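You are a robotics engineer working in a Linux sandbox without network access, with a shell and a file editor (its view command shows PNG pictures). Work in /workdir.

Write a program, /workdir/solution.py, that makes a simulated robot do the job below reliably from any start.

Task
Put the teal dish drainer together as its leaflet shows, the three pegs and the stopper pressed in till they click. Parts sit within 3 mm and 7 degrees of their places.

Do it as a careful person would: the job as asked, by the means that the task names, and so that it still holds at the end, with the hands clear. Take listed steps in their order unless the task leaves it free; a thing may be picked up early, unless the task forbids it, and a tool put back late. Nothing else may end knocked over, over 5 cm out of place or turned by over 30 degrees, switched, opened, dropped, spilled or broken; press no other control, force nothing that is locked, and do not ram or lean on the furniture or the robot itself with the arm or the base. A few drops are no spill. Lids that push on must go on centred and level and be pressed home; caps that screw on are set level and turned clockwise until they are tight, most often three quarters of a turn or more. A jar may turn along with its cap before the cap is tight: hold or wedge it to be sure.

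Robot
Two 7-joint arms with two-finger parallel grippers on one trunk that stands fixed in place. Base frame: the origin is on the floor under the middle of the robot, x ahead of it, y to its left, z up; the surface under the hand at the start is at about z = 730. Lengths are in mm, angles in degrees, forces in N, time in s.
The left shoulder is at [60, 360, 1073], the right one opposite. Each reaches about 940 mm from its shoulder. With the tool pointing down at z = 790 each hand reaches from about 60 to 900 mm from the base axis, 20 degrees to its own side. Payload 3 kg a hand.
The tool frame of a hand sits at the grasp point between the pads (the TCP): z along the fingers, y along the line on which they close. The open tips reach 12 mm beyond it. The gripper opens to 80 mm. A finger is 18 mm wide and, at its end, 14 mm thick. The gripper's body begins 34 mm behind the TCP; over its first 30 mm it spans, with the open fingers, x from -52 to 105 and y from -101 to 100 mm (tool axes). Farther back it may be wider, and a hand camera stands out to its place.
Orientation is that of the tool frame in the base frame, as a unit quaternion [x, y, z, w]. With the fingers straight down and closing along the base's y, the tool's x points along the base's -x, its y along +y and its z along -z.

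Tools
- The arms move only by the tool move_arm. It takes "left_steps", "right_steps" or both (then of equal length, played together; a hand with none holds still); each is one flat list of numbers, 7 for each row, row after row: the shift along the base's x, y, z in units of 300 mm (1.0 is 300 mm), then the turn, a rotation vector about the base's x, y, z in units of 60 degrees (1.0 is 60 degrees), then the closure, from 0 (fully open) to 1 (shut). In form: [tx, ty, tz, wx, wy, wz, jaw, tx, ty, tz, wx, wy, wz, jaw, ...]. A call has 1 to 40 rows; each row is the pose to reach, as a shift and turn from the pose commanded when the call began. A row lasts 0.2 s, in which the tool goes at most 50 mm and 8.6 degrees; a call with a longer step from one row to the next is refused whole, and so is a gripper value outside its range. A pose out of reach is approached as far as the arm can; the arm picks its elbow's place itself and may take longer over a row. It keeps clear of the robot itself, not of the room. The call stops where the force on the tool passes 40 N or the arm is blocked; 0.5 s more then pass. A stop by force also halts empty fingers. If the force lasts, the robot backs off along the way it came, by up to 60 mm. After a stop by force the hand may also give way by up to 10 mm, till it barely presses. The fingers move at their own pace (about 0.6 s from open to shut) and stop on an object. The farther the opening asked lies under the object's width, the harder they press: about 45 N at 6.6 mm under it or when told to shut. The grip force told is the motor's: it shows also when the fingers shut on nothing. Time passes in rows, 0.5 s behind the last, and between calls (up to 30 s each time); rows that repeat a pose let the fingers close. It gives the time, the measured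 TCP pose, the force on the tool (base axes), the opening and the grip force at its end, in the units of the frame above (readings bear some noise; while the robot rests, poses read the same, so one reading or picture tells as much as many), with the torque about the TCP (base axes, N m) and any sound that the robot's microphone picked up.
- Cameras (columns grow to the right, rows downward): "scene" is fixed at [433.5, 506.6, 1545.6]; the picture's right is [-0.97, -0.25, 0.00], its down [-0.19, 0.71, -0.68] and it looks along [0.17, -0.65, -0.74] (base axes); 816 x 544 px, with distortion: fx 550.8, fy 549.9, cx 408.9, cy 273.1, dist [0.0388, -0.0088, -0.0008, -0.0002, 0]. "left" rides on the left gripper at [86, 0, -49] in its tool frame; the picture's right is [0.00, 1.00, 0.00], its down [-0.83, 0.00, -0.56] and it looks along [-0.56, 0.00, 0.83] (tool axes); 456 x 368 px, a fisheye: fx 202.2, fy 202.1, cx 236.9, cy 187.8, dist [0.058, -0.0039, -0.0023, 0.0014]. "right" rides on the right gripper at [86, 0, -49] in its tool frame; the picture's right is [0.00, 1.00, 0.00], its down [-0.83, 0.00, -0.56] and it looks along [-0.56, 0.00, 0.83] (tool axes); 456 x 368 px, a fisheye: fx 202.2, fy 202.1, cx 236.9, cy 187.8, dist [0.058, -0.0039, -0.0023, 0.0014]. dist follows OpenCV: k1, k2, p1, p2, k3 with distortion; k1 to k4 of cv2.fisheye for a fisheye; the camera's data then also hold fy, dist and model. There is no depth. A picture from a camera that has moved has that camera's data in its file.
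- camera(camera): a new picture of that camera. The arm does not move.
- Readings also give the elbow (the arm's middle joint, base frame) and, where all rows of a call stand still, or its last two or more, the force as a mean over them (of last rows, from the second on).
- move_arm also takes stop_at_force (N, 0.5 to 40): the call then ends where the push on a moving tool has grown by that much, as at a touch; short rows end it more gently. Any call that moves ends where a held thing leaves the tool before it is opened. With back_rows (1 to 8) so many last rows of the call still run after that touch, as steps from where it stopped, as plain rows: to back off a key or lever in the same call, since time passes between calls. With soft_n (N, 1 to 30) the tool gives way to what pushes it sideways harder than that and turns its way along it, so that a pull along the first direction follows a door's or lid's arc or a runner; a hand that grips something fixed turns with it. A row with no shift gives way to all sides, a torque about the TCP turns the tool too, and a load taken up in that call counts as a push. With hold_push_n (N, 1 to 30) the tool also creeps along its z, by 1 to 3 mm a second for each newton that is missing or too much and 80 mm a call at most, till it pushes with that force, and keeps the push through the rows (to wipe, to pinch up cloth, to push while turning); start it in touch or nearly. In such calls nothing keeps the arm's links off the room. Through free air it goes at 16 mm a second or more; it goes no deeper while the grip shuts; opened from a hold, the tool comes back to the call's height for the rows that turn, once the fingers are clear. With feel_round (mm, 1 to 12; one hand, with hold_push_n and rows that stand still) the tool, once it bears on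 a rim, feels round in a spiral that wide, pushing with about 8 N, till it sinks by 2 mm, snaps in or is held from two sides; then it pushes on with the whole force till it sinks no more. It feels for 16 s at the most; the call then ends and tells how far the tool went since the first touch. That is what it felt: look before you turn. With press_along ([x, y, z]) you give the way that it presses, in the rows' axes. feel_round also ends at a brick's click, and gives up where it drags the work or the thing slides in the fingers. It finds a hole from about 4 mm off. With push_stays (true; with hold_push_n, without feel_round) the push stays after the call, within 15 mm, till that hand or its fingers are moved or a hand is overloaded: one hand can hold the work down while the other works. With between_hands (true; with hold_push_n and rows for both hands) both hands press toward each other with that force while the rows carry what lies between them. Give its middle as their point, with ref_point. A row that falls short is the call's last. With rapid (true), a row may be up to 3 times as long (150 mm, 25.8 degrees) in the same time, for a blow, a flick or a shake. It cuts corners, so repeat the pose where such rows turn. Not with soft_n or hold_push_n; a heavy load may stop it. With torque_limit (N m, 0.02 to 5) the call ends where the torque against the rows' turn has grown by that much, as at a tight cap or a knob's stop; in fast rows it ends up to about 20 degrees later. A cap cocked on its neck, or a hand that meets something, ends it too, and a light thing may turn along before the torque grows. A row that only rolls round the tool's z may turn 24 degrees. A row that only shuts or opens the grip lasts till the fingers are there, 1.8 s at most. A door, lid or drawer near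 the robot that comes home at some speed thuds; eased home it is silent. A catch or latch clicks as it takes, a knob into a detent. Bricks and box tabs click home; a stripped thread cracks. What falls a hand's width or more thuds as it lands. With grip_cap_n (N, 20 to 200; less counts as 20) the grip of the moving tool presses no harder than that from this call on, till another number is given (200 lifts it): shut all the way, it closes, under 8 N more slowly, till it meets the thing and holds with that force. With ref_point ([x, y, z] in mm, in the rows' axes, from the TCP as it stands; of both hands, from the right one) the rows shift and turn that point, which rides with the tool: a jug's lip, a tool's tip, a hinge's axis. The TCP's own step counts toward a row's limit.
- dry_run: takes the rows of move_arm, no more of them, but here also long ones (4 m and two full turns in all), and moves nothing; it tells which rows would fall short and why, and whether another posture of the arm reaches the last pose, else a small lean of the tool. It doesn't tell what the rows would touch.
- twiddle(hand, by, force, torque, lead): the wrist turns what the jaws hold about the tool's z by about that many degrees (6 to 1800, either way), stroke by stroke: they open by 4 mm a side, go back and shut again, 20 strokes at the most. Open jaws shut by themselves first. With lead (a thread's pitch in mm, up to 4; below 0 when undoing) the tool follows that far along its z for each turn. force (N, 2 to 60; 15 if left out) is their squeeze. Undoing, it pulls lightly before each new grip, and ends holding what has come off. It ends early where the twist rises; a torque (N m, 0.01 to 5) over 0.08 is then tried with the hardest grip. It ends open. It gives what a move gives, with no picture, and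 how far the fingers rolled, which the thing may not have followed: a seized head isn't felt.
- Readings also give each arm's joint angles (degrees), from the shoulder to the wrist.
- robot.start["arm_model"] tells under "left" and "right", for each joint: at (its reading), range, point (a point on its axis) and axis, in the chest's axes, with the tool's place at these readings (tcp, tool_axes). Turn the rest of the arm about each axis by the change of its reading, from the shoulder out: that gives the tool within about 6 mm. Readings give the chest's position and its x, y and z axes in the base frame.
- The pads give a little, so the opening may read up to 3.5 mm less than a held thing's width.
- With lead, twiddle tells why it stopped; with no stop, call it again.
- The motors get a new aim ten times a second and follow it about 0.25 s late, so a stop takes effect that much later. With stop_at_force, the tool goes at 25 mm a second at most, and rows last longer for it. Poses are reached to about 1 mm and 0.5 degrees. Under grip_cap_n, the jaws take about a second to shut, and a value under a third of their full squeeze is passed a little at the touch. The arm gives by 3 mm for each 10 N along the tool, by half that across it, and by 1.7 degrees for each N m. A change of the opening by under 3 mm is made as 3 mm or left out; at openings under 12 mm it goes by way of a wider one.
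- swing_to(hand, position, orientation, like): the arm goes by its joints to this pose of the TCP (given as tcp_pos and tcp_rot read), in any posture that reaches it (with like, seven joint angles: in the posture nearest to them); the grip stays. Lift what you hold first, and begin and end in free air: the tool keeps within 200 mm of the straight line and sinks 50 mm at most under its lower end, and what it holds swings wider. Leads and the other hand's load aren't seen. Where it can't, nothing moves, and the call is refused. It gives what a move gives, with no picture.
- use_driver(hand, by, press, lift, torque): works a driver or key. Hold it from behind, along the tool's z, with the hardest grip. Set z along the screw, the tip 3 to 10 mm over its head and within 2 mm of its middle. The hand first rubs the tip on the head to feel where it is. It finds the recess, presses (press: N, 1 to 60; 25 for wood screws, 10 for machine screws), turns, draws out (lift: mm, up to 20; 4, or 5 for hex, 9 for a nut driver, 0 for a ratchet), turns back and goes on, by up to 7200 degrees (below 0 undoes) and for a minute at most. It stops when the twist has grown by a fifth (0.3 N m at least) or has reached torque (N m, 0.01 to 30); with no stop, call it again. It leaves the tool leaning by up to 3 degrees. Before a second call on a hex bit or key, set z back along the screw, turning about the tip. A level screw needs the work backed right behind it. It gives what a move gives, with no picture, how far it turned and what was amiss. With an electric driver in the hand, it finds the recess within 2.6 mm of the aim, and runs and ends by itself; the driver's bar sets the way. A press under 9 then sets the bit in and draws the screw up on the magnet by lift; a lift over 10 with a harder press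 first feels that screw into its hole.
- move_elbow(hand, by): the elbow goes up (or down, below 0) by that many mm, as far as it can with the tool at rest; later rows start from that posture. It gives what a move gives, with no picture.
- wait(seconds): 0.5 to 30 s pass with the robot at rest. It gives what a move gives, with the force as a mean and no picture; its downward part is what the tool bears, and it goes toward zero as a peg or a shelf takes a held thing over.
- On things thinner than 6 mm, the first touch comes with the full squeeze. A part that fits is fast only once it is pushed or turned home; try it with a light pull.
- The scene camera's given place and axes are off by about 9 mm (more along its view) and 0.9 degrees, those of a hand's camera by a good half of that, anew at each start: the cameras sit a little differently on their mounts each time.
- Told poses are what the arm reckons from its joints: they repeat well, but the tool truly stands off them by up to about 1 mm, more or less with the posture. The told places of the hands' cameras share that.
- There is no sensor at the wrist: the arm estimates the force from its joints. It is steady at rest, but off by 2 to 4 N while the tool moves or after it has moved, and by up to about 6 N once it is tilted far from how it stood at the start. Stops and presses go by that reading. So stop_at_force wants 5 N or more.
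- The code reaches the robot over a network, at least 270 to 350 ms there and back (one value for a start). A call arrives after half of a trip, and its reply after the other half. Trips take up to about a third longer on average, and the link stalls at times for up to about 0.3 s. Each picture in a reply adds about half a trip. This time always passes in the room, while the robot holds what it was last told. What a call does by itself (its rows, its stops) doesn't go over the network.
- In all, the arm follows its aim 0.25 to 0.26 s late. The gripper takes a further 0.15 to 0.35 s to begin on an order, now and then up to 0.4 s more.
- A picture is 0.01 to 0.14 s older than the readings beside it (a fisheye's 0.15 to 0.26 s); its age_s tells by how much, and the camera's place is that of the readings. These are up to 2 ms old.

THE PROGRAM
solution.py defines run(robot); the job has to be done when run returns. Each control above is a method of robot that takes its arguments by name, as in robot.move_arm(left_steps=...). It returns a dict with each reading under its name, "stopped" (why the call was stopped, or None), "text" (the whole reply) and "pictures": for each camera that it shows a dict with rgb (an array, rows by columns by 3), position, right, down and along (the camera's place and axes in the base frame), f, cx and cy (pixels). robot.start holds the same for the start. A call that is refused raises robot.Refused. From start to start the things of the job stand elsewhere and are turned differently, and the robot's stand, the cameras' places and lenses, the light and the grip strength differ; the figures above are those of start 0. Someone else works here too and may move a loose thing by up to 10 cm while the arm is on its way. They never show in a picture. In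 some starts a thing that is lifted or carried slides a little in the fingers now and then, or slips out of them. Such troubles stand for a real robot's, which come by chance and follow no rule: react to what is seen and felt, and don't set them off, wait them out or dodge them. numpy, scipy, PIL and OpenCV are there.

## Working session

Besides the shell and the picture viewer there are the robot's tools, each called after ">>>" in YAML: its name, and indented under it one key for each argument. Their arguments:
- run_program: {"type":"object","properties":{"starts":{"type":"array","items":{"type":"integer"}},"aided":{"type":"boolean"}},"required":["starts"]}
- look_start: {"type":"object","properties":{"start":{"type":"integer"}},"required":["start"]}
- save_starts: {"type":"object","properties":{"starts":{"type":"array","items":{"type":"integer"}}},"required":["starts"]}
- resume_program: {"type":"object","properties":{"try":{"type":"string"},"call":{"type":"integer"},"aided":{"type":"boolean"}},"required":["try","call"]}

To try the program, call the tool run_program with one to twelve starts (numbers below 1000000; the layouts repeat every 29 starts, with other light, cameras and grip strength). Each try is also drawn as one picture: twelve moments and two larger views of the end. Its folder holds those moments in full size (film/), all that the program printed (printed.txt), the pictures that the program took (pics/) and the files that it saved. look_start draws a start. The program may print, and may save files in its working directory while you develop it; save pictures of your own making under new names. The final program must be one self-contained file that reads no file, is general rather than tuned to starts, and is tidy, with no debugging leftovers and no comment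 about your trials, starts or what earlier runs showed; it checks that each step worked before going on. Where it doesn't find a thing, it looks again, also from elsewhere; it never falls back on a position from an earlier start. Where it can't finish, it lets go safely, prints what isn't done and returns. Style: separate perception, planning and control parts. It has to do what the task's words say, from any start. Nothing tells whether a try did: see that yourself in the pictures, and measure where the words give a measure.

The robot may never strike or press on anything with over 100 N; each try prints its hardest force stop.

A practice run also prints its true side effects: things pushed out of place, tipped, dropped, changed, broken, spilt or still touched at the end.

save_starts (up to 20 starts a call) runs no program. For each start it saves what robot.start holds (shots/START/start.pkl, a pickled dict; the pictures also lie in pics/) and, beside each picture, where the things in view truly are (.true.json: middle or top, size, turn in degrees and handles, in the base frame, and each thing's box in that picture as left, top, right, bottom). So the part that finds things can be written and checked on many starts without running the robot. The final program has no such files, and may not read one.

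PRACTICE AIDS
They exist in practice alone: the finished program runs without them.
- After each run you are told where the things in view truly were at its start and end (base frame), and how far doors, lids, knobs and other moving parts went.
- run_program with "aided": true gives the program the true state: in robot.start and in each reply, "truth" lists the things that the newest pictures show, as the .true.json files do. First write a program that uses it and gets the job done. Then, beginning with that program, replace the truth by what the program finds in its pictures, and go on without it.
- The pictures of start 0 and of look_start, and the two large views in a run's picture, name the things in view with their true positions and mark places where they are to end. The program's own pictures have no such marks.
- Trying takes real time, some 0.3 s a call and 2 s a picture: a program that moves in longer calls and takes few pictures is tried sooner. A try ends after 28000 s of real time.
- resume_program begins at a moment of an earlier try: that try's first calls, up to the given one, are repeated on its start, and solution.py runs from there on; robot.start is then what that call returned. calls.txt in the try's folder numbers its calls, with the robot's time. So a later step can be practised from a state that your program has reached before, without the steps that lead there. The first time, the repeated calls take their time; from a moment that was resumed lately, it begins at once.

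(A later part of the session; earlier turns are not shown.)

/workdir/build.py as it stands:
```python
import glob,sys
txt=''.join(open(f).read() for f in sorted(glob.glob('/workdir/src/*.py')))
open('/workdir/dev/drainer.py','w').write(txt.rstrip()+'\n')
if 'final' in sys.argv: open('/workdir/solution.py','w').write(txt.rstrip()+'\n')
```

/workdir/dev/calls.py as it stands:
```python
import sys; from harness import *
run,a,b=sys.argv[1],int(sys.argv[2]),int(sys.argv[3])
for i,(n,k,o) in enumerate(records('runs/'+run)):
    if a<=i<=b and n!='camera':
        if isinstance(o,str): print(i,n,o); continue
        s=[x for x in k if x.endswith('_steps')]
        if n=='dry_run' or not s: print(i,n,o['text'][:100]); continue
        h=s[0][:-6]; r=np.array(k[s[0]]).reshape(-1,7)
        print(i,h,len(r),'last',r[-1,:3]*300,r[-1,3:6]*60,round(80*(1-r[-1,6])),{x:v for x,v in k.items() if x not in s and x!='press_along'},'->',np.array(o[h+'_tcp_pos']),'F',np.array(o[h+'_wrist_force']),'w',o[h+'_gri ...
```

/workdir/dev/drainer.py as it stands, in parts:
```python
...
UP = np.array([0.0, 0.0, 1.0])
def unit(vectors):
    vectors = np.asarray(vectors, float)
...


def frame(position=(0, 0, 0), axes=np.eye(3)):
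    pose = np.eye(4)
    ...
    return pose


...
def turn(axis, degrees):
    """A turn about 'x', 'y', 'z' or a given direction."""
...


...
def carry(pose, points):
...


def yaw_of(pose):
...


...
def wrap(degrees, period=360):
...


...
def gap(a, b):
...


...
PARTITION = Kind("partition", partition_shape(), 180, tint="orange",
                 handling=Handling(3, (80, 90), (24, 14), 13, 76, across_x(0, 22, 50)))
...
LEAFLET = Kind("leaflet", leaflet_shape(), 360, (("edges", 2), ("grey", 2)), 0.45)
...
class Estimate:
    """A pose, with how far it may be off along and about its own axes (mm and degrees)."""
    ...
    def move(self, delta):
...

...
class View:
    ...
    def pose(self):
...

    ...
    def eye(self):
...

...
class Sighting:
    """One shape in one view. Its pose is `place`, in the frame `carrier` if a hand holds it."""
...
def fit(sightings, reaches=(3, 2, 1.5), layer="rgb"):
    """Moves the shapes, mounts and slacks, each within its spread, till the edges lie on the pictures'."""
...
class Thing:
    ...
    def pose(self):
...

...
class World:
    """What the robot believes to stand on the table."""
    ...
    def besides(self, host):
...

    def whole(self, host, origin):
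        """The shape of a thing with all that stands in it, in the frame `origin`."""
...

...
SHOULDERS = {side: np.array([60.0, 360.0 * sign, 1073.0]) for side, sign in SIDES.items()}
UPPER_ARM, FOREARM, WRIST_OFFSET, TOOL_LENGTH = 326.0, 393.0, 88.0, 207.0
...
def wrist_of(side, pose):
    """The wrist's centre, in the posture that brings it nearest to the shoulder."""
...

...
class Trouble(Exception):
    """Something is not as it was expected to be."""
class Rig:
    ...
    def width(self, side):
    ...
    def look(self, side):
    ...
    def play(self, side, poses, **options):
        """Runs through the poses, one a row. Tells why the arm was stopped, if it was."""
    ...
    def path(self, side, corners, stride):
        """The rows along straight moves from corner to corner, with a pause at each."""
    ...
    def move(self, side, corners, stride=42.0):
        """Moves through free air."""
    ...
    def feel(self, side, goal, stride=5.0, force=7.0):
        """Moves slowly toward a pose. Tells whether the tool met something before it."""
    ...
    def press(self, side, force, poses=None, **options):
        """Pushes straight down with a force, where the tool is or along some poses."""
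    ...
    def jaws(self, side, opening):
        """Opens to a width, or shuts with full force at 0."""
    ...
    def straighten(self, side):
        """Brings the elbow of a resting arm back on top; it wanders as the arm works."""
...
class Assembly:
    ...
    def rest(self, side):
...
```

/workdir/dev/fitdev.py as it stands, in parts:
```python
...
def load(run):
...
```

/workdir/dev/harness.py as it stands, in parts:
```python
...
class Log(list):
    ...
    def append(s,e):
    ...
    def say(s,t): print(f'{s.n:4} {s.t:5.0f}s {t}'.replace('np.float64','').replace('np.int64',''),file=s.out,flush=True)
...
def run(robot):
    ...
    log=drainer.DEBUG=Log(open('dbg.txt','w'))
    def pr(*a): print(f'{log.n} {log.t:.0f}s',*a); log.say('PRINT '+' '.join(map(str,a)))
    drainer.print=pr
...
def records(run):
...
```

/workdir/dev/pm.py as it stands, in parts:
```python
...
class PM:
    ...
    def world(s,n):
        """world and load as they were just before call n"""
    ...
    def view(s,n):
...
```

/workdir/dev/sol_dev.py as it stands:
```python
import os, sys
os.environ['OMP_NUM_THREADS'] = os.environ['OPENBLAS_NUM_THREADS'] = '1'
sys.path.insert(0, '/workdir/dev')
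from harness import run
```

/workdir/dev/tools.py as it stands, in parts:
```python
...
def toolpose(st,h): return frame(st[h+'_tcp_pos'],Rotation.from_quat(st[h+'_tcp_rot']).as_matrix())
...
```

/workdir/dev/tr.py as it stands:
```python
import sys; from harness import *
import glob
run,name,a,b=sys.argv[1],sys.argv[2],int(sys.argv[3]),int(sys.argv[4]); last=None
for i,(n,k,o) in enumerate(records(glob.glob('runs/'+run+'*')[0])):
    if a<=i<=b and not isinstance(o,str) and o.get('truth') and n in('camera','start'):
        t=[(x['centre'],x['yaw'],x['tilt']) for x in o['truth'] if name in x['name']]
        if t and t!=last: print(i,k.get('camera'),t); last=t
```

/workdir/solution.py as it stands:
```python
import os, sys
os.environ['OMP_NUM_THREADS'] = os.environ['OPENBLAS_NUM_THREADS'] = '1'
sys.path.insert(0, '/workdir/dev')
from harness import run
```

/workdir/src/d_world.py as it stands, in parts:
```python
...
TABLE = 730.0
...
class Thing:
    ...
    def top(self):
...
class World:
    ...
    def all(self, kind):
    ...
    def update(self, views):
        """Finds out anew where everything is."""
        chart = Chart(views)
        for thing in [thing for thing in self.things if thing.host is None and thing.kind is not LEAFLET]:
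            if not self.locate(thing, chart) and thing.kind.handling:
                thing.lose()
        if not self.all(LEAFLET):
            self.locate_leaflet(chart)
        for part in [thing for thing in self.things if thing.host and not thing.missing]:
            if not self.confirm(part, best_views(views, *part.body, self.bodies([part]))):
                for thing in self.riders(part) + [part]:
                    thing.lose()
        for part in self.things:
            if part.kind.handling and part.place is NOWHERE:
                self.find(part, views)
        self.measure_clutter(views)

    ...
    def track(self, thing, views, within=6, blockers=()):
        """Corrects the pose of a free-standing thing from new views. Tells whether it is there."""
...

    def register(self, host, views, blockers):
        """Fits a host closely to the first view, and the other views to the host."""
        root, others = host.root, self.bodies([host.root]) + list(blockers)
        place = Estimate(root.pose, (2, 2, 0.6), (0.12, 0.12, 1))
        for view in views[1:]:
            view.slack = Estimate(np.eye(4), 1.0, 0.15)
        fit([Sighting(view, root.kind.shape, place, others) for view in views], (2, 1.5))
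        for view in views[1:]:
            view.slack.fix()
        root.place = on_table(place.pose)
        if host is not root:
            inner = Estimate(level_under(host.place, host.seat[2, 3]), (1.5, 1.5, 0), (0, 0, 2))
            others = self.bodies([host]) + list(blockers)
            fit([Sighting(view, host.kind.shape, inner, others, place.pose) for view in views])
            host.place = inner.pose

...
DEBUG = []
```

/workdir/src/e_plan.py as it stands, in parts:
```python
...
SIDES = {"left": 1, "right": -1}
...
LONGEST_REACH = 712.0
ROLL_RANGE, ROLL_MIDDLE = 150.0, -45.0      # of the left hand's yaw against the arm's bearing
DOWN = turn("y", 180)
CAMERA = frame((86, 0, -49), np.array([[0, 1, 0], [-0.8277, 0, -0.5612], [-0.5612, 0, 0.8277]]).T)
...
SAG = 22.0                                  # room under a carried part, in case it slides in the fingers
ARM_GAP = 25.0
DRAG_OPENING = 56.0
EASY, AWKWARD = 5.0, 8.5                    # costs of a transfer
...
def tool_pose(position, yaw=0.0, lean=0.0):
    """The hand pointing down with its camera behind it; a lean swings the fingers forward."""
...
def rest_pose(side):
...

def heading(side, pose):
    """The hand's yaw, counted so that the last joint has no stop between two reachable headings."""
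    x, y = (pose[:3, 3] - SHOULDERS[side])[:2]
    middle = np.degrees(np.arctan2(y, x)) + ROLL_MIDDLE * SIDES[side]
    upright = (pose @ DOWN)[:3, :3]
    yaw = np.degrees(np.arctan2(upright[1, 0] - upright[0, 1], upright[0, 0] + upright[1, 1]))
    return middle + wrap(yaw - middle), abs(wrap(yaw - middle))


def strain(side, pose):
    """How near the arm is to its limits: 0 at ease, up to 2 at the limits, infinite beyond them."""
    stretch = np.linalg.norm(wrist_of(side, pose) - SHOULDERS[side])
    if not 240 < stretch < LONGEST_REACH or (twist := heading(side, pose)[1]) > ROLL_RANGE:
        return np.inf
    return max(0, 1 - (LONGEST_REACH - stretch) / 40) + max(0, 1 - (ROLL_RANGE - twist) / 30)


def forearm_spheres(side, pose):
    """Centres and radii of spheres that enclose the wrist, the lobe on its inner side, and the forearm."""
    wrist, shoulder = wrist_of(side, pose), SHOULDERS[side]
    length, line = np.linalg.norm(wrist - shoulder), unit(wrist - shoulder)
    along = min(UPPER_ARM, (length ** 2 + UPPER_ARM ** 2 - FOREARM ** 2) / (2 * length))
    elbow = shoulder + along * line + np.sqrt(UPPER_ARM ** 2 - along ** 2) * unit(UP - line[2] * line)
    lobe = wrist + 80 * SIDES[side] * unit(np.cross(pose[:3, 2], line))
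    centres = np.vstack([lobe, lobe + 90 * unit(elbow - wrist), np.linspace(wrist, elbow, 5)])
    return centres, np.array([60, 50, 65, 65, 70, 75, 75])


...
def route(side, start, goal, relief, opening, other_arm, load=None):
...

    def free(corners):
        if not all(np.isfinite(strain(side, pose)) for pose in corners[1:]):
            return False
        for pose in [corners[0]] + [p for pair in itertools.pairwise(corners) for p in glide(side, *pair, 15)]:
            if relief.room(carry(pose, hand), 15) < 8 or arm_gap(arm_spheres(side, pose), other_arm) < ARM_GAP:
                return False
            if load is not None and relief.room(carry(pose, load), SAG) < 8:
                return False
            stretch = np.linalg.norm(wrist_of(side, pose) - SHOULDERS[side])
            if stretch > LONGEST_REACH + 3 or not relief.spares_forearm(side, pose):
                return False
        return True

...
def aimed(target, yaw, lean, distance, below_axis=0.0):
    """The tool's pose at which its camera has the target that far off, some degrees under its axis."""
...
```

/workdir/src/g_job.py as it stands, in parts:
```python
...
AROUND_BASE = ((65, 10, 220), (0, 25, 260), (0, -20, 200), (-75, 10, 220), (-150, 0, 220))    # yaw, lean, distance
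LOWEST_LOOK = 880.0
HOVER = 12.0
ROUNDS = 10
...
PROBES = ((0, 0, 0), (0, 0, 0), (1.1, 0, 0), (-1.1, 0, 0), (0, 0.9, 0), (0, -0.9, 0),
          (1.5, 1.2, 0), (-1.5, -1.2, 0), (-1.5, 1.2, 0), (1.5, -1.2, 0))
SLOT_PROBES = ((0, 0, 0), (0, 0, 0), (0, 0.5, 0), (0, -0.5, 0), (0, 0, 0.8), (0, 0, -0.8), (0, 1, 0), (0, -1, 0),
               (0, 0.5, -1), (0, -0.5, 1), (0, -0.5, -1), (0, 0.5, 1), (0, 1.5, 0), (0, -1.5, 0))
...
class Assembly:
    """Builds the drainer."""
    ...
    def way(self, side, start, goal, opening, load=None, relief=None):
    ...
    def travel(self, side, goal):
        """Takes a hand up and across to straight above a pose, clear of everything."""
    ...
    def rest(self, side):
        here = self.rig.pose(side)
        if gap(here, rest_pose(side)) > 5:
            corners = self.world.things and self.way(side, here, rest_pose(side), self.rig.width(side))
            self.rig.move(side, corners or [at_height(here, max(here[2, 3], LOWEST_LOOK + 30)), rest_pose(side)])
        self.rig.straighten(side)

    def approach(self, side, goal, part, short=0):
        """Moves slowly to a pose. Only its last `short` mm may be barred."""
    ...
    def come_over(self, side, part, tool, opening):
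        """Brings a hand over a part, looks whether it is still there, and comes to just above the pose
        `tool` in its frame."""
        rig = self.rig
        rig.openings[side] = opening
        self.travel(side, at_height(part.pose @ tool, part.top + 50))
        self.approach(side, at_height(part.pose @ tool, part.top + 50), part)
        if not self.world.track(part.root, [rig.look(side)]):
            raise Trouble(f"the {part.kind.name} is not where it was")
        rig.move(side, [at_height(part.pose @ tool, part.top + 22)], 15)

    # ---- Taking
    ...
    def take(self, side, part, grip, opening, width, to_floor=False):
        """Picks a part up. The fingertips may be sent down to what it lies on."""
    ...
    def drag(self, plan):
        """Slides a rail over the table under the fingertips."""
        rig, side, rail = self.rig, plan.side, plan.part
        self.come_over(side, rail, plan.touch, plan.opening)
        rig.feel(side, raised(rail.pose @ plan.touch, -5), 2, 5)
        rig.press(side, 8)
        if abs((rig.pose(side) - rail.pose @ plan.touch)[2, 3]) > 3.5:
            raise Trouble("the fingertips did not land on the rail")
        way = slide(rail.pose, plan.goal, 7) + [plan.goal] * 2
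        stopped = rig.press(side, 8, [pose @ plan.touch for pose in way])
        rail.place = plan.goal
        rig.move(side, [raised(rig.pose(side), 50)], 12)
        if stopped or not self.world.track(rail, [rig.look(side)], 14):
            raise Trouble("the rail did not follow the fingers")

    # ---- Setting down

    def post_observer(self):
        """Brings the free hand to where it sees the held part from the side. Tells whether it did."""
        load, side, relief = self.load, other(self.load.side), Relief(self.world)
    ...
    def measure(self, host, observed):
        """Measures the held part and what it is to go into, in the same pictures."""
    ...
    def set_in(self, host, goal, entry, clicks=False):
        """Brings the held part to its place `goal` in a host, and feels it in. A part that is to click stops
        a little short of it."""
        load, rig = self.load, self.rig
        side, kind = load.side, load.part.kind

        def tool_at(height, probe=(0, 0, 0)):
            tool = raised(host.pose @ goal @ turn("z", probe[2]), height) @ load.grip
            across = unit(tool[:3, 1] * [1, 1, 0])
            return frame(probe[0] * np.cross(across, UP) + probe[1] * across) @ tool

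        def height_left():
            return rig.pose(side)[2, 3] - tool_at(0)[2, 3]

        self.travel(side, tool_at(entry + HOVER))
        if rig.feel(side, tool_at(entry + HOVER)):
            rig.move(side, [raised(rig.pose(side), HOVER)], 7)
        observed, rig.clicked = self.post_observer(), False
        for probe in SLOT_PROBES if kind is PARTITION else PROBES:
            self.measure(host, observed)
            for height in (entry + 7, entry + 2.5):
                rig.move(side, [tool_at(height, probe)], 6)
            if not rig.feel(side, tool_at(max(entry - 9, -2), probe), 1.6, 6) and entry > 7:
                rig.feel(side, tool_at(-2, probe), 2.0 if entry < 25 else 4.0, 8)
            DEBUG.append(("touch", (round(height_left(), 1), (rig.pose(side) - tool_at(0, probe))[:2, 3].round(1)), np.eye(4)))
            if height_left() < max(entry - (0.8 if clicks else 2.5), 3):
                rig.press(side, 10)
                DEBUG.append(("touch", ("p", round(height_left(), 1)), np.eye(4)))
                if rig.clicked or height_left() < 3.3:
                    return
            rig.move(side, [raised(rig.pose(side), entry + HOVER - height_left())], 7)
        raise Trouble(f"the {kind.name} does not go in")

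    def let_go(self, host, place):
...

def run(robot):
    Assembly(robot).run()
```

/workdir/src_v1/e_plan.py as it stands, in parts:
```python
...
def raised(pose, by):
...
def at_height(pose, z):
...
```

```bash
cd /workdir && cat > /tmp/j.py <<'E'
import sys; from harness import *
run,h=sys.argv[1],sys.argv[2]; ns=list(map(int,sys.argv[3:]))
for i,(n,k,o) in enumerate(records('runs/'+run)):
    if i in ns and not isinstance(o,str): print(i,n,o.get(h+'_joint angles'),o.get(h+'_elbow'),o.get(h+'_tcp_pos'),[l for l in o['text'].split('\n') if ':' not in l[:25]][:3])
E
./py /tmp/j.py 022_start151 right 40 42 49 50 92 99 100 105 106 111 202 203 206 207 208 209 | cut -c1-600; ./py - <<'E'
from harness import *
o=next(records('runs/022_start151'))[2]
print([j['range'] for j in o['arm_model']['right']['joints']] if 'joints' in o['arm_model']['right'] else o['arm_model']['right'])
E
```

```text
40 swing_to [-6.7, -25.2, -3.3, 147.8, -1.9, 57.3, -8.5] [-0.1, -358.0, 1393.9] [450.2, -430.1, 1049.8] []
42 move_arm [-11.9, 57.9, 12.0, 68.0, 21.7, 37.9, -67.3] [366.8, -406.9, 1173.2] [880.4, -377.0, 858.2] ["right joints allow a turn about the tool's z of: [200.0, -160.0]"]
49 move_arm [-12.7, 56.3, 13.5, 74.2, 21.9, 33.0, -67.8] [363.9, -409.0, 1182.0] [864.9, -371.0, 840.2] ["right joints allow a turn about the tool's z of: [200.0, -170.0]", 'stopped in row 4 (right hand): the held thing left the tool; the commanded pose is now the measured one']
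50 move_arm [-6.6, -25.4, -3.4, 148.0, -1.7, 57.1, -8.6] [-2.1, -358.0, 1394.2] [449.7, -429.6, 1049.6] ["right joints allow a turn about the tool's z of: [180.0, -250.0]"]
92 move_arm [-11.8, 57.9, 12.2, 68.0, 21.5, 38.0, -67.3] [367.0, -405.9, 1172.9] [880.0, -374.4, 858.1] ["right joints allow a turn about the tool's z of: [200.0, -160.0]"]
99 move_arm [-42.5, 31.7, 61.7, 154.8, 44.1, -30.4, -59.6] [256.1, -441.0, 1320.8] [506.9, -258.9, 838.6] ["right joints allow a turn about the tool's z of: [180.0, -240.0]"]
100 move_arm [-7.9, 30.5, 17.2, 155.0, -0.5, -33.1, -16.6] [289.0, -366.9, 1305.0] [508.2, -258.7, 783.7] ['right hand out of reach, approached as far as the arm can: row 12 (row 12: joint 6 at its end (1 is at the shoulder); short by 4.0 mm and 0.0 degrees)', "right joints allow a turn about the tool's z of: [140.0, -210.0]"]
105 move_arm [-4.6, 30.7, 13.4, 154.4, -3.1, -32.7, -13.6] [290.9, -359.1, 1303.8] [508.1, -259.8, 778.4] ['right hand out of reach, approached as far as the arm can: row 2 (row 2: joint 6 at its end (1 is at the shoulder); short by 4.0 mm and 0.0 degrees)', "right joints allow a turn about the tool's z of: [140.0, -210.0]"]
106 move_arm [-4.4, 31.0, 13.4, 154.3, -2.9, -32.7, -13.7] [292.0, -359.0, 1302.9] [508.5, -258.6, 777.2] ['right hand out of reach, approached as far as the arm can: row 1 (row 1: joint 6 at its end (1 is at the shoulder); short by 3.0 mm and 1.0 degrees)', "right joints allow a turn about the tool's z of: [140.0, -210.0]"]
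111 move_arm [-6.3, 32.1, 16.1, 153.7, 0.8, -32.7, -17.5] [296.0, -363.0, 1299.1] [509.3, -258.7, 773.0] ['right hand out of reach, approached as far as the arm can: row 2 (row 2: joint 6 at its end (1 is at the shoulder); short by 3.0 mm and 1.0 degrees)', "right joints allow a turn about the tool's z of: [140.0, -210.0]"]
202 move_arm [62.1, 39.8, -15.2, 117.5, 141.2, -32.8, -50.5] [202.2, -137.0, 1265.0] [449.2, -149.6, 799.2] ["right joints allow a turn about the tool's z of: [190.0, -160.0]"]
203 move_arm [63.0, 46.1, -15.4, 115.8, 139.3, -28.8, -45.7] [208.0, -118.0, 1234.9] [450.2, -150.3, 755.2] ["right joints allow a turn about the tool's z of: [180.0, -170.0]", "stopped in row 14 (right hand): the force on the tool changed by as much as was asked; the commanded pose now lies on the row's line, as far along as the tool got"]
206 move_arm [64.1, 38.1, -18.1, 117.9, 144.2, -32.8, -54.1] [194.9, -140.1, 1273.2] [450.3, -150.6, 812.7] ["right joints allow a turn about the tool's z of: [190.0, -150.0]"]
207 move_arm [14.2, 5.7, 1.4, 131.2, 164.8, -32.9, -131.7] [170.2, -329.9, 1378.9] [449.2, -301.5, 939.8] ['right hand out of reach, approached as far as the arm can: row 8 (row 8: joint 5, 6 at its end (1 is at the shoulder); short by 22.0 mm and 3.0 degrees)', "right joints allow a turn about the tool's z of: [240.0, -80.0]"]
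208 move_arm [14.2, 5.7, 1.4, 131.2, 164.8, -32.9, -131.7] [170.2, -329.9, 1378.9] [449.3, -301.4, 939.8] ['right hand out of reach, approached as far as the arm can: row 3 (row 3: joint 5, 6 at its end (1 is at the shoulder); short by 34.0 mm and 5.0 degrees)', "right joints allow a turn about the tool's z of: [240.0, -80.0]"]
209 move_arm [12.1, 5.4, 3.1, 131.5, 164.8, -32.8, -132.5] [168.0, -332.0, 1380.1] [448.6, -303.9, 941.0] ['right hand out of reach, approached as far as the arm can: row 3 (row 3: joint 5, 6 at its end (1 is at the shoulder); short by 32.0 mm and 5.0 degrees)', "right joints allow a turn about the tool's z of: [250.0, -80.0]"]
{'at': [-1.09, -15.91, 0.94, 139.08, 0.31, 56.88, -0.32], 'range': [[-164.0, 164.0], [-99.0, 99.0], [-164.0, 164.0], [6.0, 174.0], [-164.0, 164.0], [-33.0, 179.0], [-209.0, 119.0]], 'point': [[60.0, -360.0, 0.0], [60.0, -360.0, 0.0], [-26.6, -358.3, 303.9], [52.7, -358.5, 326.5], [419.3, -360.3, 185.5], [419.3, -360.3, 185.5], [507.2, -360.8, 78.4]], 'axis': [[0.0, 0.0, 1.0], [0.0191, 0.9998, 0.0], [-0.274, 0.0052, 0.9617], [0.0032, 1.0, -0.0045], [0.837, -0.0051, -0.5472], [0.0062, 1.0, 0.0001], [-0.001, 0.0001, -1.0]], 'slides': [False, False, False, False, False, False, False], 'tcp': [507.1, -360.8, -21.6], 'tool_axes': [[-1.0, 0.0006, 0.001], [0.0006, 1.0, 0.0001], [-0.001, 0.0001, -1.0]]}
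```

```bash
cd /workdir && ./py dev/tr.py 022_start127 "pot" 0 120; ./py dev/tr.py 022_start127 "cutlery" 0 120; ./py /tmp/j.py 022_start127 right 55 56 62 63 | cut -c1-700; ./py dev/pm.py 022_start127 all 1.5 60 61
```

```text
0 None [([465.0, -225.0, 760.0], -111.0, 0)]
0 None [([604.0, -264.0, 772.0], -74.0, 0)]
50 right [([562.0, -227.0, 772.0], -73.0, 0)]
74 left [([563.0, -227.0, 772.0], -74.0, 0)]
55 move_arm [12.2, 22.9, 9.5, 122.4, 6.3, 41.3, -133.9] [250.1, -304.9, 1332.9] [566.3, -142.4, 852.0] ["right joints allow a turn about the tool's z of: [280.0, -110.0]"]
56 move_arm [13.6, 31.6, 8.1, 121.0, 6.3, 34.0, -134.8] [285.9, -293.1, 1298.8] [566.8, -142.0, 783.6] ["right joints allow a turn about the tool's z of: [290.0, -110.0]", "stopped in row 16 (right hand): the force on the tool changed by as much as was asked; the commanded pose now lies on the row's line, as far along as the tool got"]
62 move_arm [15.2, 32.1, 6.9, 120.5, 4.3, 33.8, -132.1] [286.0, -288.1, 1297.2] [568.4, -141.7, 781.4] ["right joints allow a turn about the tool's z of: [290.0, -110.0]"]
63 move_arm [15.4, 32.1, 6.6, 120.3, 3.5, 33.8, -131.6] [286.0, -288.1, 1297.2] [570.0, -142.3, 781.6] ["right joints allow a turn about the tool's z of: [280.0, -120.0]", 'stopped in row 3 (right hand): the force on the tool passed its limit at 43 N (the readings are from after the stop); the commanded pose is now the measured one']
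```

```bash
cd /workdir && ./py dev/tr.py 022_start130 "rail" 120 240; grep -n "DRAG" runs/022_start130/dbg.txt | cut -c1-150; ./py dev/calls.py 022_start130 151 160 | cut -c1-220; cat > /tmp/k.py <<'E'
from tools import *
import harness,glob
def bend(side,pose):
    wrist, shoulder = wrist_of(side, pose), SHOULDERS[side]
    length, line = np.linalg.norm(wrist - shoulder), unit(wrist - shoulder)
    along = min(UPPER_ARM, (length ** 2 + UPPER_ARM ** 2 - FOREARM ** 2) / (2 * length))
    elbow = shoulder + along * line + np.sqrt(UPPER_ARM ** 2 - along ** 2) * unit(UP - line[2] * line)
    f=unit(wrist-elbow); n=unit(np.cross(UP,line)); a=pose[:3,2]
    return np.degrees(np.arctan2(np.cross(f,a)@n,f@a))-12,np.degrees(np.arcsin(a@n)),elbow
R=[]
for r in sorted(glob.glob('runs/022*')+glob.glob('runs/019*')):
    for i,(n,k,o) in enumerate(harness.records(r)):
        if n=='move_arm' and not isinstance(o,str):
            h=[x for x in k if x.endswith('_steps')][0][:-6]; p=toolpose(o,h); b,s,e=bend(h,p)
            R.append((int(r[5:8]),int(r[-3:]),i,b,s,np.linalg.norm(e-o[h+'_elbow']),'out of reach' in o['text'],*o[h+'_joint angles']))
R=np.array(R,float); np.save('/tmp/R.npy',R)
for lo in range(-50,100,10):
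    m=(R[:,3]>=lo)&(R[:,3]<lo+10)
    if m.any(): print(lo,m.sum(),'short',int(R[m,6].sum()),'j6',np.percentile(R[m,12],[0,50,100]).round(),'|j5|',np.percentile(abs(R[m,11]),[50,95,100]).round(),'elbow off',np.percentile(R[m,5],[50,95,100]).round())
m=R[:,6]>0; print(R[m&(R[:,1]!=151)][:,[0,1,2,3,4,7,8,9,10,11,12,13]].round().astype(int))
E
./py /tmp/k.py
```

```text
122 left [([662.0, -46.0, 746.0], 2.0, 0), ([884.0, -58.0, 739.0], -77.0, 0)]
137 left [([662.0, -46.0, 746.0], 2.0, 0), ([844.0, -20.0, 739.0], -77.0, 0)]
149 left [([662.0, -46.0, 746.0], 2.0, 0), ([822.0, 40.0, 739.0], -77.0, 0)]
160 left [([662.0, -46.0, 746.0], 2.0, 0), ([825.0, 76.0, 739.0], -91.0, 0)]
215 left [([662.0, -46.0, 746.0], 2.0, 0), ([884.0, 238.0, 739.0], -91.0, 0)]
229 left [([662.0, -46.0, 746.0], 2.0, 0), ([864.0, 337.0, 739.0], -91.0, 0)]
31:  73   183s plan ('DRAG', 'left', (6.0), 0, array([858., 337.])) [65.9 -2.7 32.7] [-24.3  17.8 105.5]
34:  87   222s plan ('DRAG', 'left', (2.7), 56.0, array([817., 377.])) [ 0.  -7.5 31. ] [ -5.5  -5.5 -89.9]
46: 126   313s plan ('DRAG', 'left', (8.6), 0, array([844., -18.])) [66.   1.3 32.9] [-20.   39.8  50.7]
49: 140   353s plan ('DRAG', 'left', (5.8), 0, array([824.,  41.])) [33.3 -2.3 32.7] [ -28.7  -14.3 -124.5]
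52: 151   383s plan ('DRAG', 'left', (3.1), 56.0, array([822.,  81.])) [ 0.  -4.1 32.4] [-16.5 -16.5 -88.9]
74: 204   504s plan ('DRAG', 'left', (6.5), 0, array([885., 236.])) [-66.1  -2.6  32.7] [-15.  23.  65.]
77: 218   570s plan ('DRAG', 'left', (6.2), 0, array([864., 338.])) [66.  -2.6 32.7] [-25.3  17.2 109.4]
80: 232   608s plan ('DRAG', 'left', (3.1), 56.0, array([823., 377.])) [ 0.  -7.5 31. ] [ -5.5  -5.5 -89.9]
151 dry_run every row is in reach
152 left 18 last [ 375.9 -388.  -251.8] [  2.5 -20.8  12.7] 56 {} -> [825.9  41.5 797.9] F [-0.3 -1.  -1.9] w 55.6  
154 left 3 last [ -0.1   0.4 -27.9] [-0.  -0.2 -0. ] 56 {} -> [826.4  42.4 769.9] F [ 0.8 -0.3  0.6] w 55.6  
155 left 8 last [ -0.6  -0.5 -12.5] [-0.2  0.3 -0.1] 56 {'stop_at_force': 5} -> [826.2  41.8 762.3] F [-0.9 -0.3 -0.2] w 55.6  stopped in row 7 (left hand): the force on the tool changed 
156 left 8 last [0. 0. 0.] [0. 0. 0.] 56 {'hold_push_n': 8} -> [826.7  41.4 762.2] F [-2.6  1.   7.1] w 55.3  
157 left 15 last [-0.9 38.1  0.2] [ -0.   -0.1 -29.8] 56 {'hold_push_n': 8} -> [825.8  78.7 762.3] F [ 2.2 -0.5  5.9] w 55.6  
158 left 6 last [ 0.  0. 50.] [0. 0. 0.] 56 {} -> [824.7  80.4 805.7] F [ 1.  -0.1 -1.7] w 55.6  
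159 left 2 last [ 1.1 -1.7  6.6] [ 0.3 -0.5 -0. ] 56 {} -> [825.8  78.2 811.8] F [-0.1 -0.5 -1.2] w 55.6  
-40 78 short 51 j6 [-33. -33. -31.] |j5| [1. 3. 3.] elbow off [52. 57. 61.]
-30 3 short 0 j6 [-30. -22. -21.] |j5| [28. 43. 44.] elbow off [  9. 112. 123.]
-20 17 short 0 j6 [-21. -12. -10.] |j5| [43. 45. 45.] elbow off [ 92. 107. 107.]
-10 45 short 0 j6 [-7. -3. 10.] |j5| [16. 79. 80.] elbow off [26. 79. 80.]
0 228 short 0 j6 [-33.   6.  37.] |j5| [  8.  72. 144.] elbow off [ 45.  80. 134.]
10 285 short 0 j6 [10. 19. 37.] |j5| [17. 57. 74.] elbow off [ 28.  83. 153.]
20 619 short 9 j6 [-33.  27.  50.] |j5| [ 11.  53. 165.] elbow off [ 25. 130. 257.]
30 1077 short 0 j6 [30. 36. 68.] |j5| [ 8. 33. 68.] elbow off [ 22. 103. 271.]
40 1381 short 0 j6 [40. 46. 71.] |j5| [ 6. 36. 67.] elbow off [ 17.  98. 259.]
50 1598 short 0 j6 [50. 57. 75.] |j5| [ 7. 32. 52.] elbow off [ 22. 132. 260.]
60 314 short 0 j6 [60. 63. 75.] |j5| [ 6. 32. 52.] elbow off [ 11.  95. 185.]
70 218 short 0 j6 [70. 72. 86.] |j5| [10. 26. 42.] elbow off [ 11.  84. 140.]
80 34 short 0 j6 [79. 83. 89.] |j5| [12. 19. 40.] elbow off [32. 55. 62.]
[]
```

```bash
cd /workdir && cat > /tmp/t30.py <<'E'
from pm import *
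import re
for run in sys.argv[1:]:
    P=PM(run); L=open(P.run+'/dbg.txt').read().split('\n'); ns=[]; want=False
    for l in L:
        if ' plan ' in l: want=True
        elif want and ' track ' in l: ns.append(int(l.split()[0])); want=False
    o=[]; t0=time.time()
    for n in ns:
        if P.L[n][0]!='camera': continue
        v=P.view(n); W,l=P.world(n)
        for t in W.things:
            if t.host is None and not t.missing and t.kind is not LEAFLET:
                sh=W.whole(t,t.place); s=Sighting(v,sh,Estimate(t.place,(2,2,0),(0,0,1)),W.besides(t)); c=len(s.points)
                if c>=15:
                    b=fit([s],(2,1.5)); o.append((round(b,2),c,n,t.kind.name[:6],round(np.linalg.norm(v.eye-t.place[:3,3]))))
    print(run,len(o),round(time.time()-t0),[x for x in sorted(o) if x[0]<.42],flush=True)
E
(./py /tmp/t30.py 022_start127 022_start102 022_start148 022_start124 > /tmp/a.txt 2>&1 &  ./py /tmp/t30.py 022_start136 022_start130 022_start144 022_start128 > /tmp/b.txt 2>&1; wait); cat /tmp/a.txt /tmp/b.txt
```

```text
022_start127 69 2 [(0.24, 186, 50, 'cutler', 209), (0.37, 36, 448, 'peg bl', 442), (0.41, 17, 177, 'slotte', 279)]
022_start102 69 2 [(0.1, 148, 376, 'brush ', 181), (0.4, 18, 261, 'cutler', 722)]
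022_start148 72 2 [(0.12, 148, 410, 'brush ', 177)]
022_start124 60 2 [(0.35, 32, 121, 'slotte', 589)]
022_start136 76 2 [(0.09, 161, 139, 'rail', 169)]
022_start130 87 2 [(0.35, 25, 207, 'cutler', 309)]
022_start144 60 1 [(0.32, 42, 109, 'base', 170)]
022_start128 63 2 [(0.22, 23, 429, 'divide', 675), (0.32, 15, 138, 'divide', 186), (0.4, 45, 48, 'slotte', 105), (0.41, 15, 252, 'slotte', 678)]
```

```bash
cd /workdir && cp -r src src_v2 && python3 - <<'E'
def sub(f,a,b,n=1):
    t=open('src/'+f).read(); assert t.count(a)==n,(f,a,t.count(a)); open('src/'+f,'w').write(t.replace(a,b))
# wrist bend
sub('e_plan.py','''def strain(side, pose):
    """How near the arm is to its limits: 0 at ease, up to 2 at the limits, infinite beyond them."""
    stretch = np.linalg.norm(wrist_of(side, pose) - SHOULDERS[side])
    if not 240 < stretch < LONGEST_REACH or (twist := heading(side, pose)[1]) > ROLL_RANGE:
        return np.inf
    return max(0, 1 - (LONGEST_REACH - stretch) / 40) + max(0, 1 - (ROLL_RANGE - twist) / 30)


def forearm_spheres(side, pose):
    """Centres and radii of spheres that enclose the wrist, the lobe on its inner side, and the forearm."""
    wrist, shoulder = wrist_of(side, pose), SHOULDERS[side]
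    length, line = np.linalg.norm(wrist - shoulder), unit(wrist - shoulder)
    along = min(UPPER_ARM, (length ** 2 + UPPER_ARM ** 2 - FOREARM ** 2) / (2 * length))
    elbow = shoulder + along * line + np.sqrt(UPPER_ARM ** 2 - along ** 2) * unit(UP - line[2] * line)
    lobe = wrist + 80 * SIDES[side] * unit(np.cross(pose[:3, 2], line))
''','''def strain(side, pose):
    """How near the arm is to its limits: 0 at ease, 1 for each limit that it is at, infinite beyond one."""
    wrist = wrist_of(side, pose)
    stretch = np.linalg.norm(wrist - SHOULDERS[side])
    if not 240 < stretch < LONGEST_REACH or (twist := heading(side, pose)[1]) > ROLL_RANGE:
        return np.inf
    forearm, outward = wrist - elbow_of(side, wrist), unit((wrist - SHOULDERS[side]) * [1, 1, 0])
    bend = np.degrees(np.arctan2(pose[:3, 2] @ outward, -pose[2, 2]) - np.arctan2(forearm @ outward, -forearm[2]))
    spare = np.array([(LONGEST_REACH - stretch) / 40, (ROLL_RANGE - twist) / 30, (-bend - LEAST_BEND) / 12])
    return np.maximum(0, 1 - spare).sum() if spare.min() >= 0 else np.inf


def forearm_spheres(side, pose):
    """Centres and radii of spheres that enclose the wrist, the lobe on its inner side, and the forearm."""
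    wrist = wrist_of(side, pose)
    elbow = elbow_of(side, wrist)
    lobe = wrist + 80 * SIDES[side] * unit(np.cross(pose[:3, 2], wrist - SHOULDERS[side]))
''')
sub('e_plan.py','''def heading(side, pose):''','''def elbow_of(side, wrist):
    """The elbow, in the posture that has it on top."""
    length, line = np.linalg.norm(wrist - SHOULDERS[side]), unit(wrist - SHOULDERS[side])
    along = min(UPPER_ARM, (length ** 2 + UPPER_ARM ** 2 - FOREARM ** 2) / (2 * length))
    return SHOULDERS[side] + along * line + np.sqrt(UPPER_ARM ** 2 - along ** 2) * unit(UP - line[2] * line)


def heading(side, pose):''')
sub('e_plan.py','''DOWN = turn("y", 180)''','''LEAST_BEND = 4.0                            # of the tool against the forearm, toward the trunk
DOWN = turn("y", 180)''')
sub('e_plan.py','''ARM_GAP = 25.0
''','''SKYLINE = TABLE + 116                       # hands travel above every loose thing, wherever it may be by then
ARM_GAP = 25.0
''')
sub('e_plan.py','''    def free(corners):
        if not all(np.isfinite(strain(side, pose)) for pose in corners[1:]):
            return False
''','''    everything = hand if load is None else np.vstack([hand, load])

    def free(corners):
        if any(carry(pose, everything)[:, 2].min() < SKYLINE for pose in corners):
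            return False
        if not all(np.isfinite(strain(side, pose)) for pose in corners[1:]):
            return False
''')
sub('e_plan.py','''[::3]

    everything''','''[::3]
    everything''')
# neighbours
sub('d_world.py','''    def register(self, host, views, blockers):''','''    def moved(self, view):
        """A thing that should be in plain sight in a view but isn't; None if there is none."""
        for thing in self.things:
            if thing.host is None and not thing.missing and thing.kind is not LEAFLET:
                place = Estimate(thing.place, (2, 2, 0), (0, 0, 1))
                sighting = Sighting(view, self.whole(thing, thing.place), place, self.besides(thing))
                if len(sighting.points) > 60 and fit([sighting], (2, 1.5)) < 0.33:
                    return thing
        return None

    def register(self, host, views, blockers):''')
sub('g_job.py','''        """Brings a hand over a part, looks whether it is still there, and comes to just above the pose
        `tool` in its frame."""''','''        """Brings a hand over a part, looks whether it and its neighbours are still there, and comes to just
        above the pose `tool` in its frame."""''')
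sub('g_job.py','''        if not self.world.track(part.root, [rig.look(side)]):
            raise Trouble(f"the {part.kind.name} is not where it was")
        rig.move(side, [at_height(part.pose @ tool, part.top + 22)], 15)
''','''        view = rig.look(side)
        if moved := self.world.moved(view) if self.world.track(part.root, [view]) else part:
            raise Trouble(f"the {moved.kind.name} is not where it was")
        self.approach(side, at_height(part.pose @ tool, part.top + 22), part)
''')
sub('g_job.py','''        here = self.rig.pose(side)
        if gap(here, rest_pose(side)) > 5:
            corners = self.world.things and self.way(side, here, rest_pose(side), self.rig.width(side))
            self.rig.move(side, corners or [at_height(here, max(here[2, 3], LOWEST_LOOK + 30)), rest_pose(side)])
        self.rig.straighten(side)
''','''        """Takes a hand out of the way. An arm that gets stuck in its posture is swung there by its joints."""
        rig, here = self.rig, self.rig.pose(side)
        if gap(here, rest_pose(side)) > 5:
            high = at_height(here, max(here[2, 3], SWING_HEIGHT))
            corners = self.world.things and self.way(side, high, rest_pose(side), rig.width(side))
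            stopped = rig.play(side, rig.path(side, corners or [high, rest_pose(side)], 42))
            if stopped or rig.pose(side)[2, 3] < SWING_HEIGHT - 20:
                raise Trouble(f"the {side} arm did not get out of the way: {stopped or 'it fell short'}")
        rig.straighten(side)
''')
sub('g_job.py','''LOWEST_LOOK = 880.0
''','''LOWEST_LOOK, SWING_HEIGHT = 880.0, 940.0
''')
sub('g_job.py','''        rail.place = plan.goal
        rig.move(side, [raised(rig.pose(side), 50)], 12)
        if stopped or not self.world.track(rail, [rig.look(side)], 14):
            raise Trouble("the rail did not follow the fingers")
''','''        rig.move(side, [raised(rig.pose(side), 50)], 12)
        views, turned = [rig.look(side)], wrap(yaw_of(plan.goal) - yaw_of(rail.pose))
        for lag in () if stopped else (0, 0.5):
            rail.place = plan.goal @ turn("z", -lag * turned)
            if self.world.track(rail, views, 14):
                return
        raise Trouble("the rail did not follow the fingers")
''')
sub('g_job.py','''        observed, rig.clicked = self.post_observer(), False
        for probe in SLOT_PROBES if kind is PARTITION else PROBES:
            self.measure(host, observed)
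            for height in (entry + 7, entry + 2.5):
                rig.move(side, [tool_at(height, probe)], 6)
            if not rig.feel(side, tool_at(max(entry - 9, -2), probe), 1.6, 6) and entry > 7:
                rig.feel(side, tool_at(-2, probe), 2.0 if entry < 25 else 4.0, 8)
            DEBUG.append(("touch", (round(height_left(), 1), (rig.pose(side) - tool_at(0, probe))[:2, 3].round(1)), np.eye(4)))
            if height_left() < max(entry - (0.8 if clicks else 2.5), 3):
                rig.press(side, 10)
                DEBUG.append(("touch", ("p", round(height_left(), 1)), np.eye(4)))
                if rig.clicked or height_left() < 3.3:
                    return
            rig.move(side, [raised(rig.pose(side), entry + HOVER - height_left())], 7)
        raise Trouble(f"the {kind.name} does not go in")
''','''        observed, rig.clicked, barred = self.post_observer(), False, 0
        for probe in SLOT_PROBES if kind is PARTITION else PROBES:
            self.measure(host, observed)
            for height, stride, force in descent:
                if rig.feel(side, tool_at(height, probe), stride, force):
                    break
            DEBUG.append(("touch", (round(height_left(), 1), (rig.pose(side) - tool_at(0, probe))[:2, 3].round(1)), np.eye(4)))
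            if height_left() < max(entry - (0.8 if clicks else 2.5), 3):
                rig.press(side, 10)
                DEBUG.append(("touch", ("p", round(height_left(), 1)), np.eye(4)))
                if rig.clicked or height_left() < 3.3:
                    return
            barred += height_left() > entry + 4
            rig.move(side, [raised(rig.pose(side), max(HOVER, entry + HOVER - height_left()))], 7)
            if barred > 1:
                raise Trouble(f"something is in the way of the {kind.name}")
        raise Trouble(f"the {kind.name} does not go in")
''')
sub('g_job.py','''        side, kind = load.side, load.part.kind

        def tool_at''','''        side, kind = load.side, load.part.kind
        descent = [(entry + 7, 4, 7), (entry + 2.5, 3, 7), (max(entry - 9, -2), 1.6, 6)]    # height, stride, force
        if entry > 7:
            descent.append((-2, 2 if entry < 25 else 4, 8))

        def tool_at''')
t=open('dev/harness.py').read()
t=t.replace('''def run(robot):''','''def droppers(log,plan):
    """plan: {(kind name, nth take of that kind): share of the carry at which the jaws open}"""
    import collections; D=drainer; count=collections.Counter(); take=D.Assembly.take; travel=D.Assembly.travel; armed=[]
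    def take2(s,side,part,*a,**k):
        take(s,side,part,*a,**k); count[part.kind.name]+=1; armed[:]=[plan[key] for key in [(part.kind.name,count[part.kind.name])] if key in plan]
    def travel2(s,side,goal):
        if not(armed and s.load and s.load.side==side): return travel(s,side,goal)
        share=armed.pop(); rig=s.rig; c=s.way(side,rig.pose(side),goal,rig.width(side),s.load); rig.move(side,c[:1],30); P=rig.path(side,c[1:-1],30); n=max(1,round(share*len(P)))
        if n>2: rig.play(side,P[:n-2])
        rig.openings[side]=min(80,rig.width(side)+12); rig.play(side,(P[max(0,n-2):n]+[P[n-1]]*4)); rig.jaws(side,0)
        log.say(f'NOTE DROPPED {s.load.part.kind.name} at {rig.pose(side)[:3,3]}'); raise D.Trouble('it was dropped for a test')
    D.Assembly.take=take2; D.Assembly.travel=travel2
def run(robot):
    import os,json''').replace('''    def pr(*a)''','''    P=eval(open('/workdir/dev/drops.txt').read()).get(int(os.getcwd().split('start')[-1]))
    if P: droppers(log,P)
    def pr(*a)''')
open('dev/harness.py','w').write(t)
open('dev/drops.txt','w').write('{}')
E
python3 build.py; cat > /tmp/k2.py <<'E'
from tools import *
for p in [(402,-85,790),(345,75,810),(389,47,755),(450,430,1050),(400,360,750)]: print(p,[round(strain(h,tool_pose(p)),2) for h in SIDES])
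print(strain('right',tool_pose((508,-259,777),20,30)),[round(strain('right',tool_pose((508,-259,777),y,30)),2) for y in range(-90,180,30)])
for h in SIDES:
  for b in [(475,77),(501,-27),(597,-158),(655,4)]:
    print(h,b,[round(strain(h,(lambda pose:at_height(pose,max(pose[2,3],880)))(aimed((*b,730),yaw*SIDES[h],lean,d))),1) for yaw,lean,d in AROUND_BASE])
E
./py /tmp/k2.py;  (OMP_NUM_THREADS=1 timeout 560 ./py dev/t_plan.py 14 6 0 1 2 4 5 7 8 9 10 12 13 15 > /tmp/a.txt 2>&1 &  OMP_NUM_THREADS=1 timeout 560 ./py dev/t_plan.py 3 11 16 17 18 19 20 21 22 23 24 25 26 27 28 > /tmp/b.txt 2>&1; wait); cat /tmp/a.txt /tmp/b.txt | sed 's/\[was[^]]*\][^]]*\][^]]*\]/D/g'
```

```text
(402, -85, 790) [np.float64(0.0), np.float64(0.0)]
(345, 75, 810) [np.float64(0.0), np.float64(0.0)]
(389, 47, 755) [np.float64(0.0), np.float64(0.0)]
(450, 430, 1050) [np.float64(0.0), inf]
(400, 360, 750) [np.float64(0.47), inf]
inf [np.float64(0.92), np.float64(0.0), inf, inf, inf, inf, np.float64(0.0), np.float64(0.0), np.float64(0.0)]
left (475, 77) [inf, np.float64(0.2), np.float64(0.0), np.float64(0.0), np.float64(0.0)]
left (501, -27) [inf, np.float64(0.0), np.float64(0.0), np.float64(0.0), np.float64(0.0)]
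left (597, -158) [inf, np.float64(0.0), inf, np.float64(0.0), np.float64(0.0)]
left (655, 4) [np.float64(0.9), np.float64(0.0), np.float64(0.3), np.float64(0.0), np.float64(0.0)]
right (475, 77) [inf, np.float64(0.0), np.float64(0.0), np.float64(0.0), np.float64(0.0)]
right (501, -27) [inf, np.float64(0.0), np.float64(0.0), np.float64(0.0), np.float64(0.0)]
right (597, -158) [np.float64(0.6), np.float64(0.7), np.float64(0.0), np.float64(0.0), np.float64(0.0)]
right (655, 4) [np.float64(0.9), np.float64(0.0), np.float64(0.4), np.float64(0.0), np.float64(0.0)]
14: D D rai l6.9/o60 D D D D rai l5.2  53
6: sto r8.1/l30 D rai r5.1 D D rai r6.1/l20  19
0: D  6
1: rai l8.3/l10/o60  5
2: D D  12
4: rai r7.3/l10/o20 D  5
5: D  9
7: D cut r5.8/l20  10
8: rai r7.9/l10 D  6
9: D  7
10: rai l8.1/l20/o-20 D  13
12: sto r5.2/l20 rai r5.1/o20 rai l8.2/l10/o-60  6
13: D  4
15: D D peg r5.3/l20 peg l5.2/l20  8
3: rai l6.3/l10 D D  17
11: sto r5.8 D D  14
16: rai l5.2 D  6
17: D D  11
18: rai l7.1/l20 D  6
19: D rai l5.2/l10 D  8
20: D rai r6.2/l10/o-40 D div l5.5/l10  8
21: rai l7.9/l10/o40 D  8
22: D  6
23: rai l5.2 D  6
24: D  6
25: sto r5.5/l20 rai l5.8 rai l7.8/l10/o40  5
26: D  6
27: rai l5.9 D  6
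28: rai l5.3 bru r6.4/l30  5
```

```bash
cd /workdir && python3 - <<'E'
def sub(f,a,b,n=1):
    t=open('src/'+f).read(); assert t.count(a)==n,(f,a,t.count(a)); open('src/'+f,'w').write(t.replace(a,b))
sub('e_plan.py','''np.degrees(np.arctan2(pose[:3, 2] @ outward, -pose[2, 2]) - np.arctan2(forearm @ outward, -forearm[2]))''','''np.degrees(np.arctan2(forearm @ outward, -forearm[2]) - np.arctan2(pose[:3, 2] @ outward, -pose[2, 2]))''')
sub('e_plan.py','(-bend - LEAST_BEND)','(bend - LEAST_BEND)')
E
cat > dev/drops.txt <<'E'
{116:{('stopper',1):.5,('divider',1):.5},
117:{('rail',1):.9,('peg',1):.5},
120:{('divider',2):.9,('partition',1):.5},
121:{('stopper',1):.9,('brush pot',1):.5,('cutlery cup',1):.5},
125:{('divider',5):1.,('peg',2):.9},
132:{('rail',2):.3,('peg',3):1.,('partition',1):1.},
134:{('divider',3):.15,('brush pot',1):1.,('cutlery cup',1):.9},
138:{('peg',1):.1,('partition',1):.85}}
E
python3 build.py && cp dev/sol_dev.py solution.py && ./py -c "import harness"
```

```text
(no output)
```

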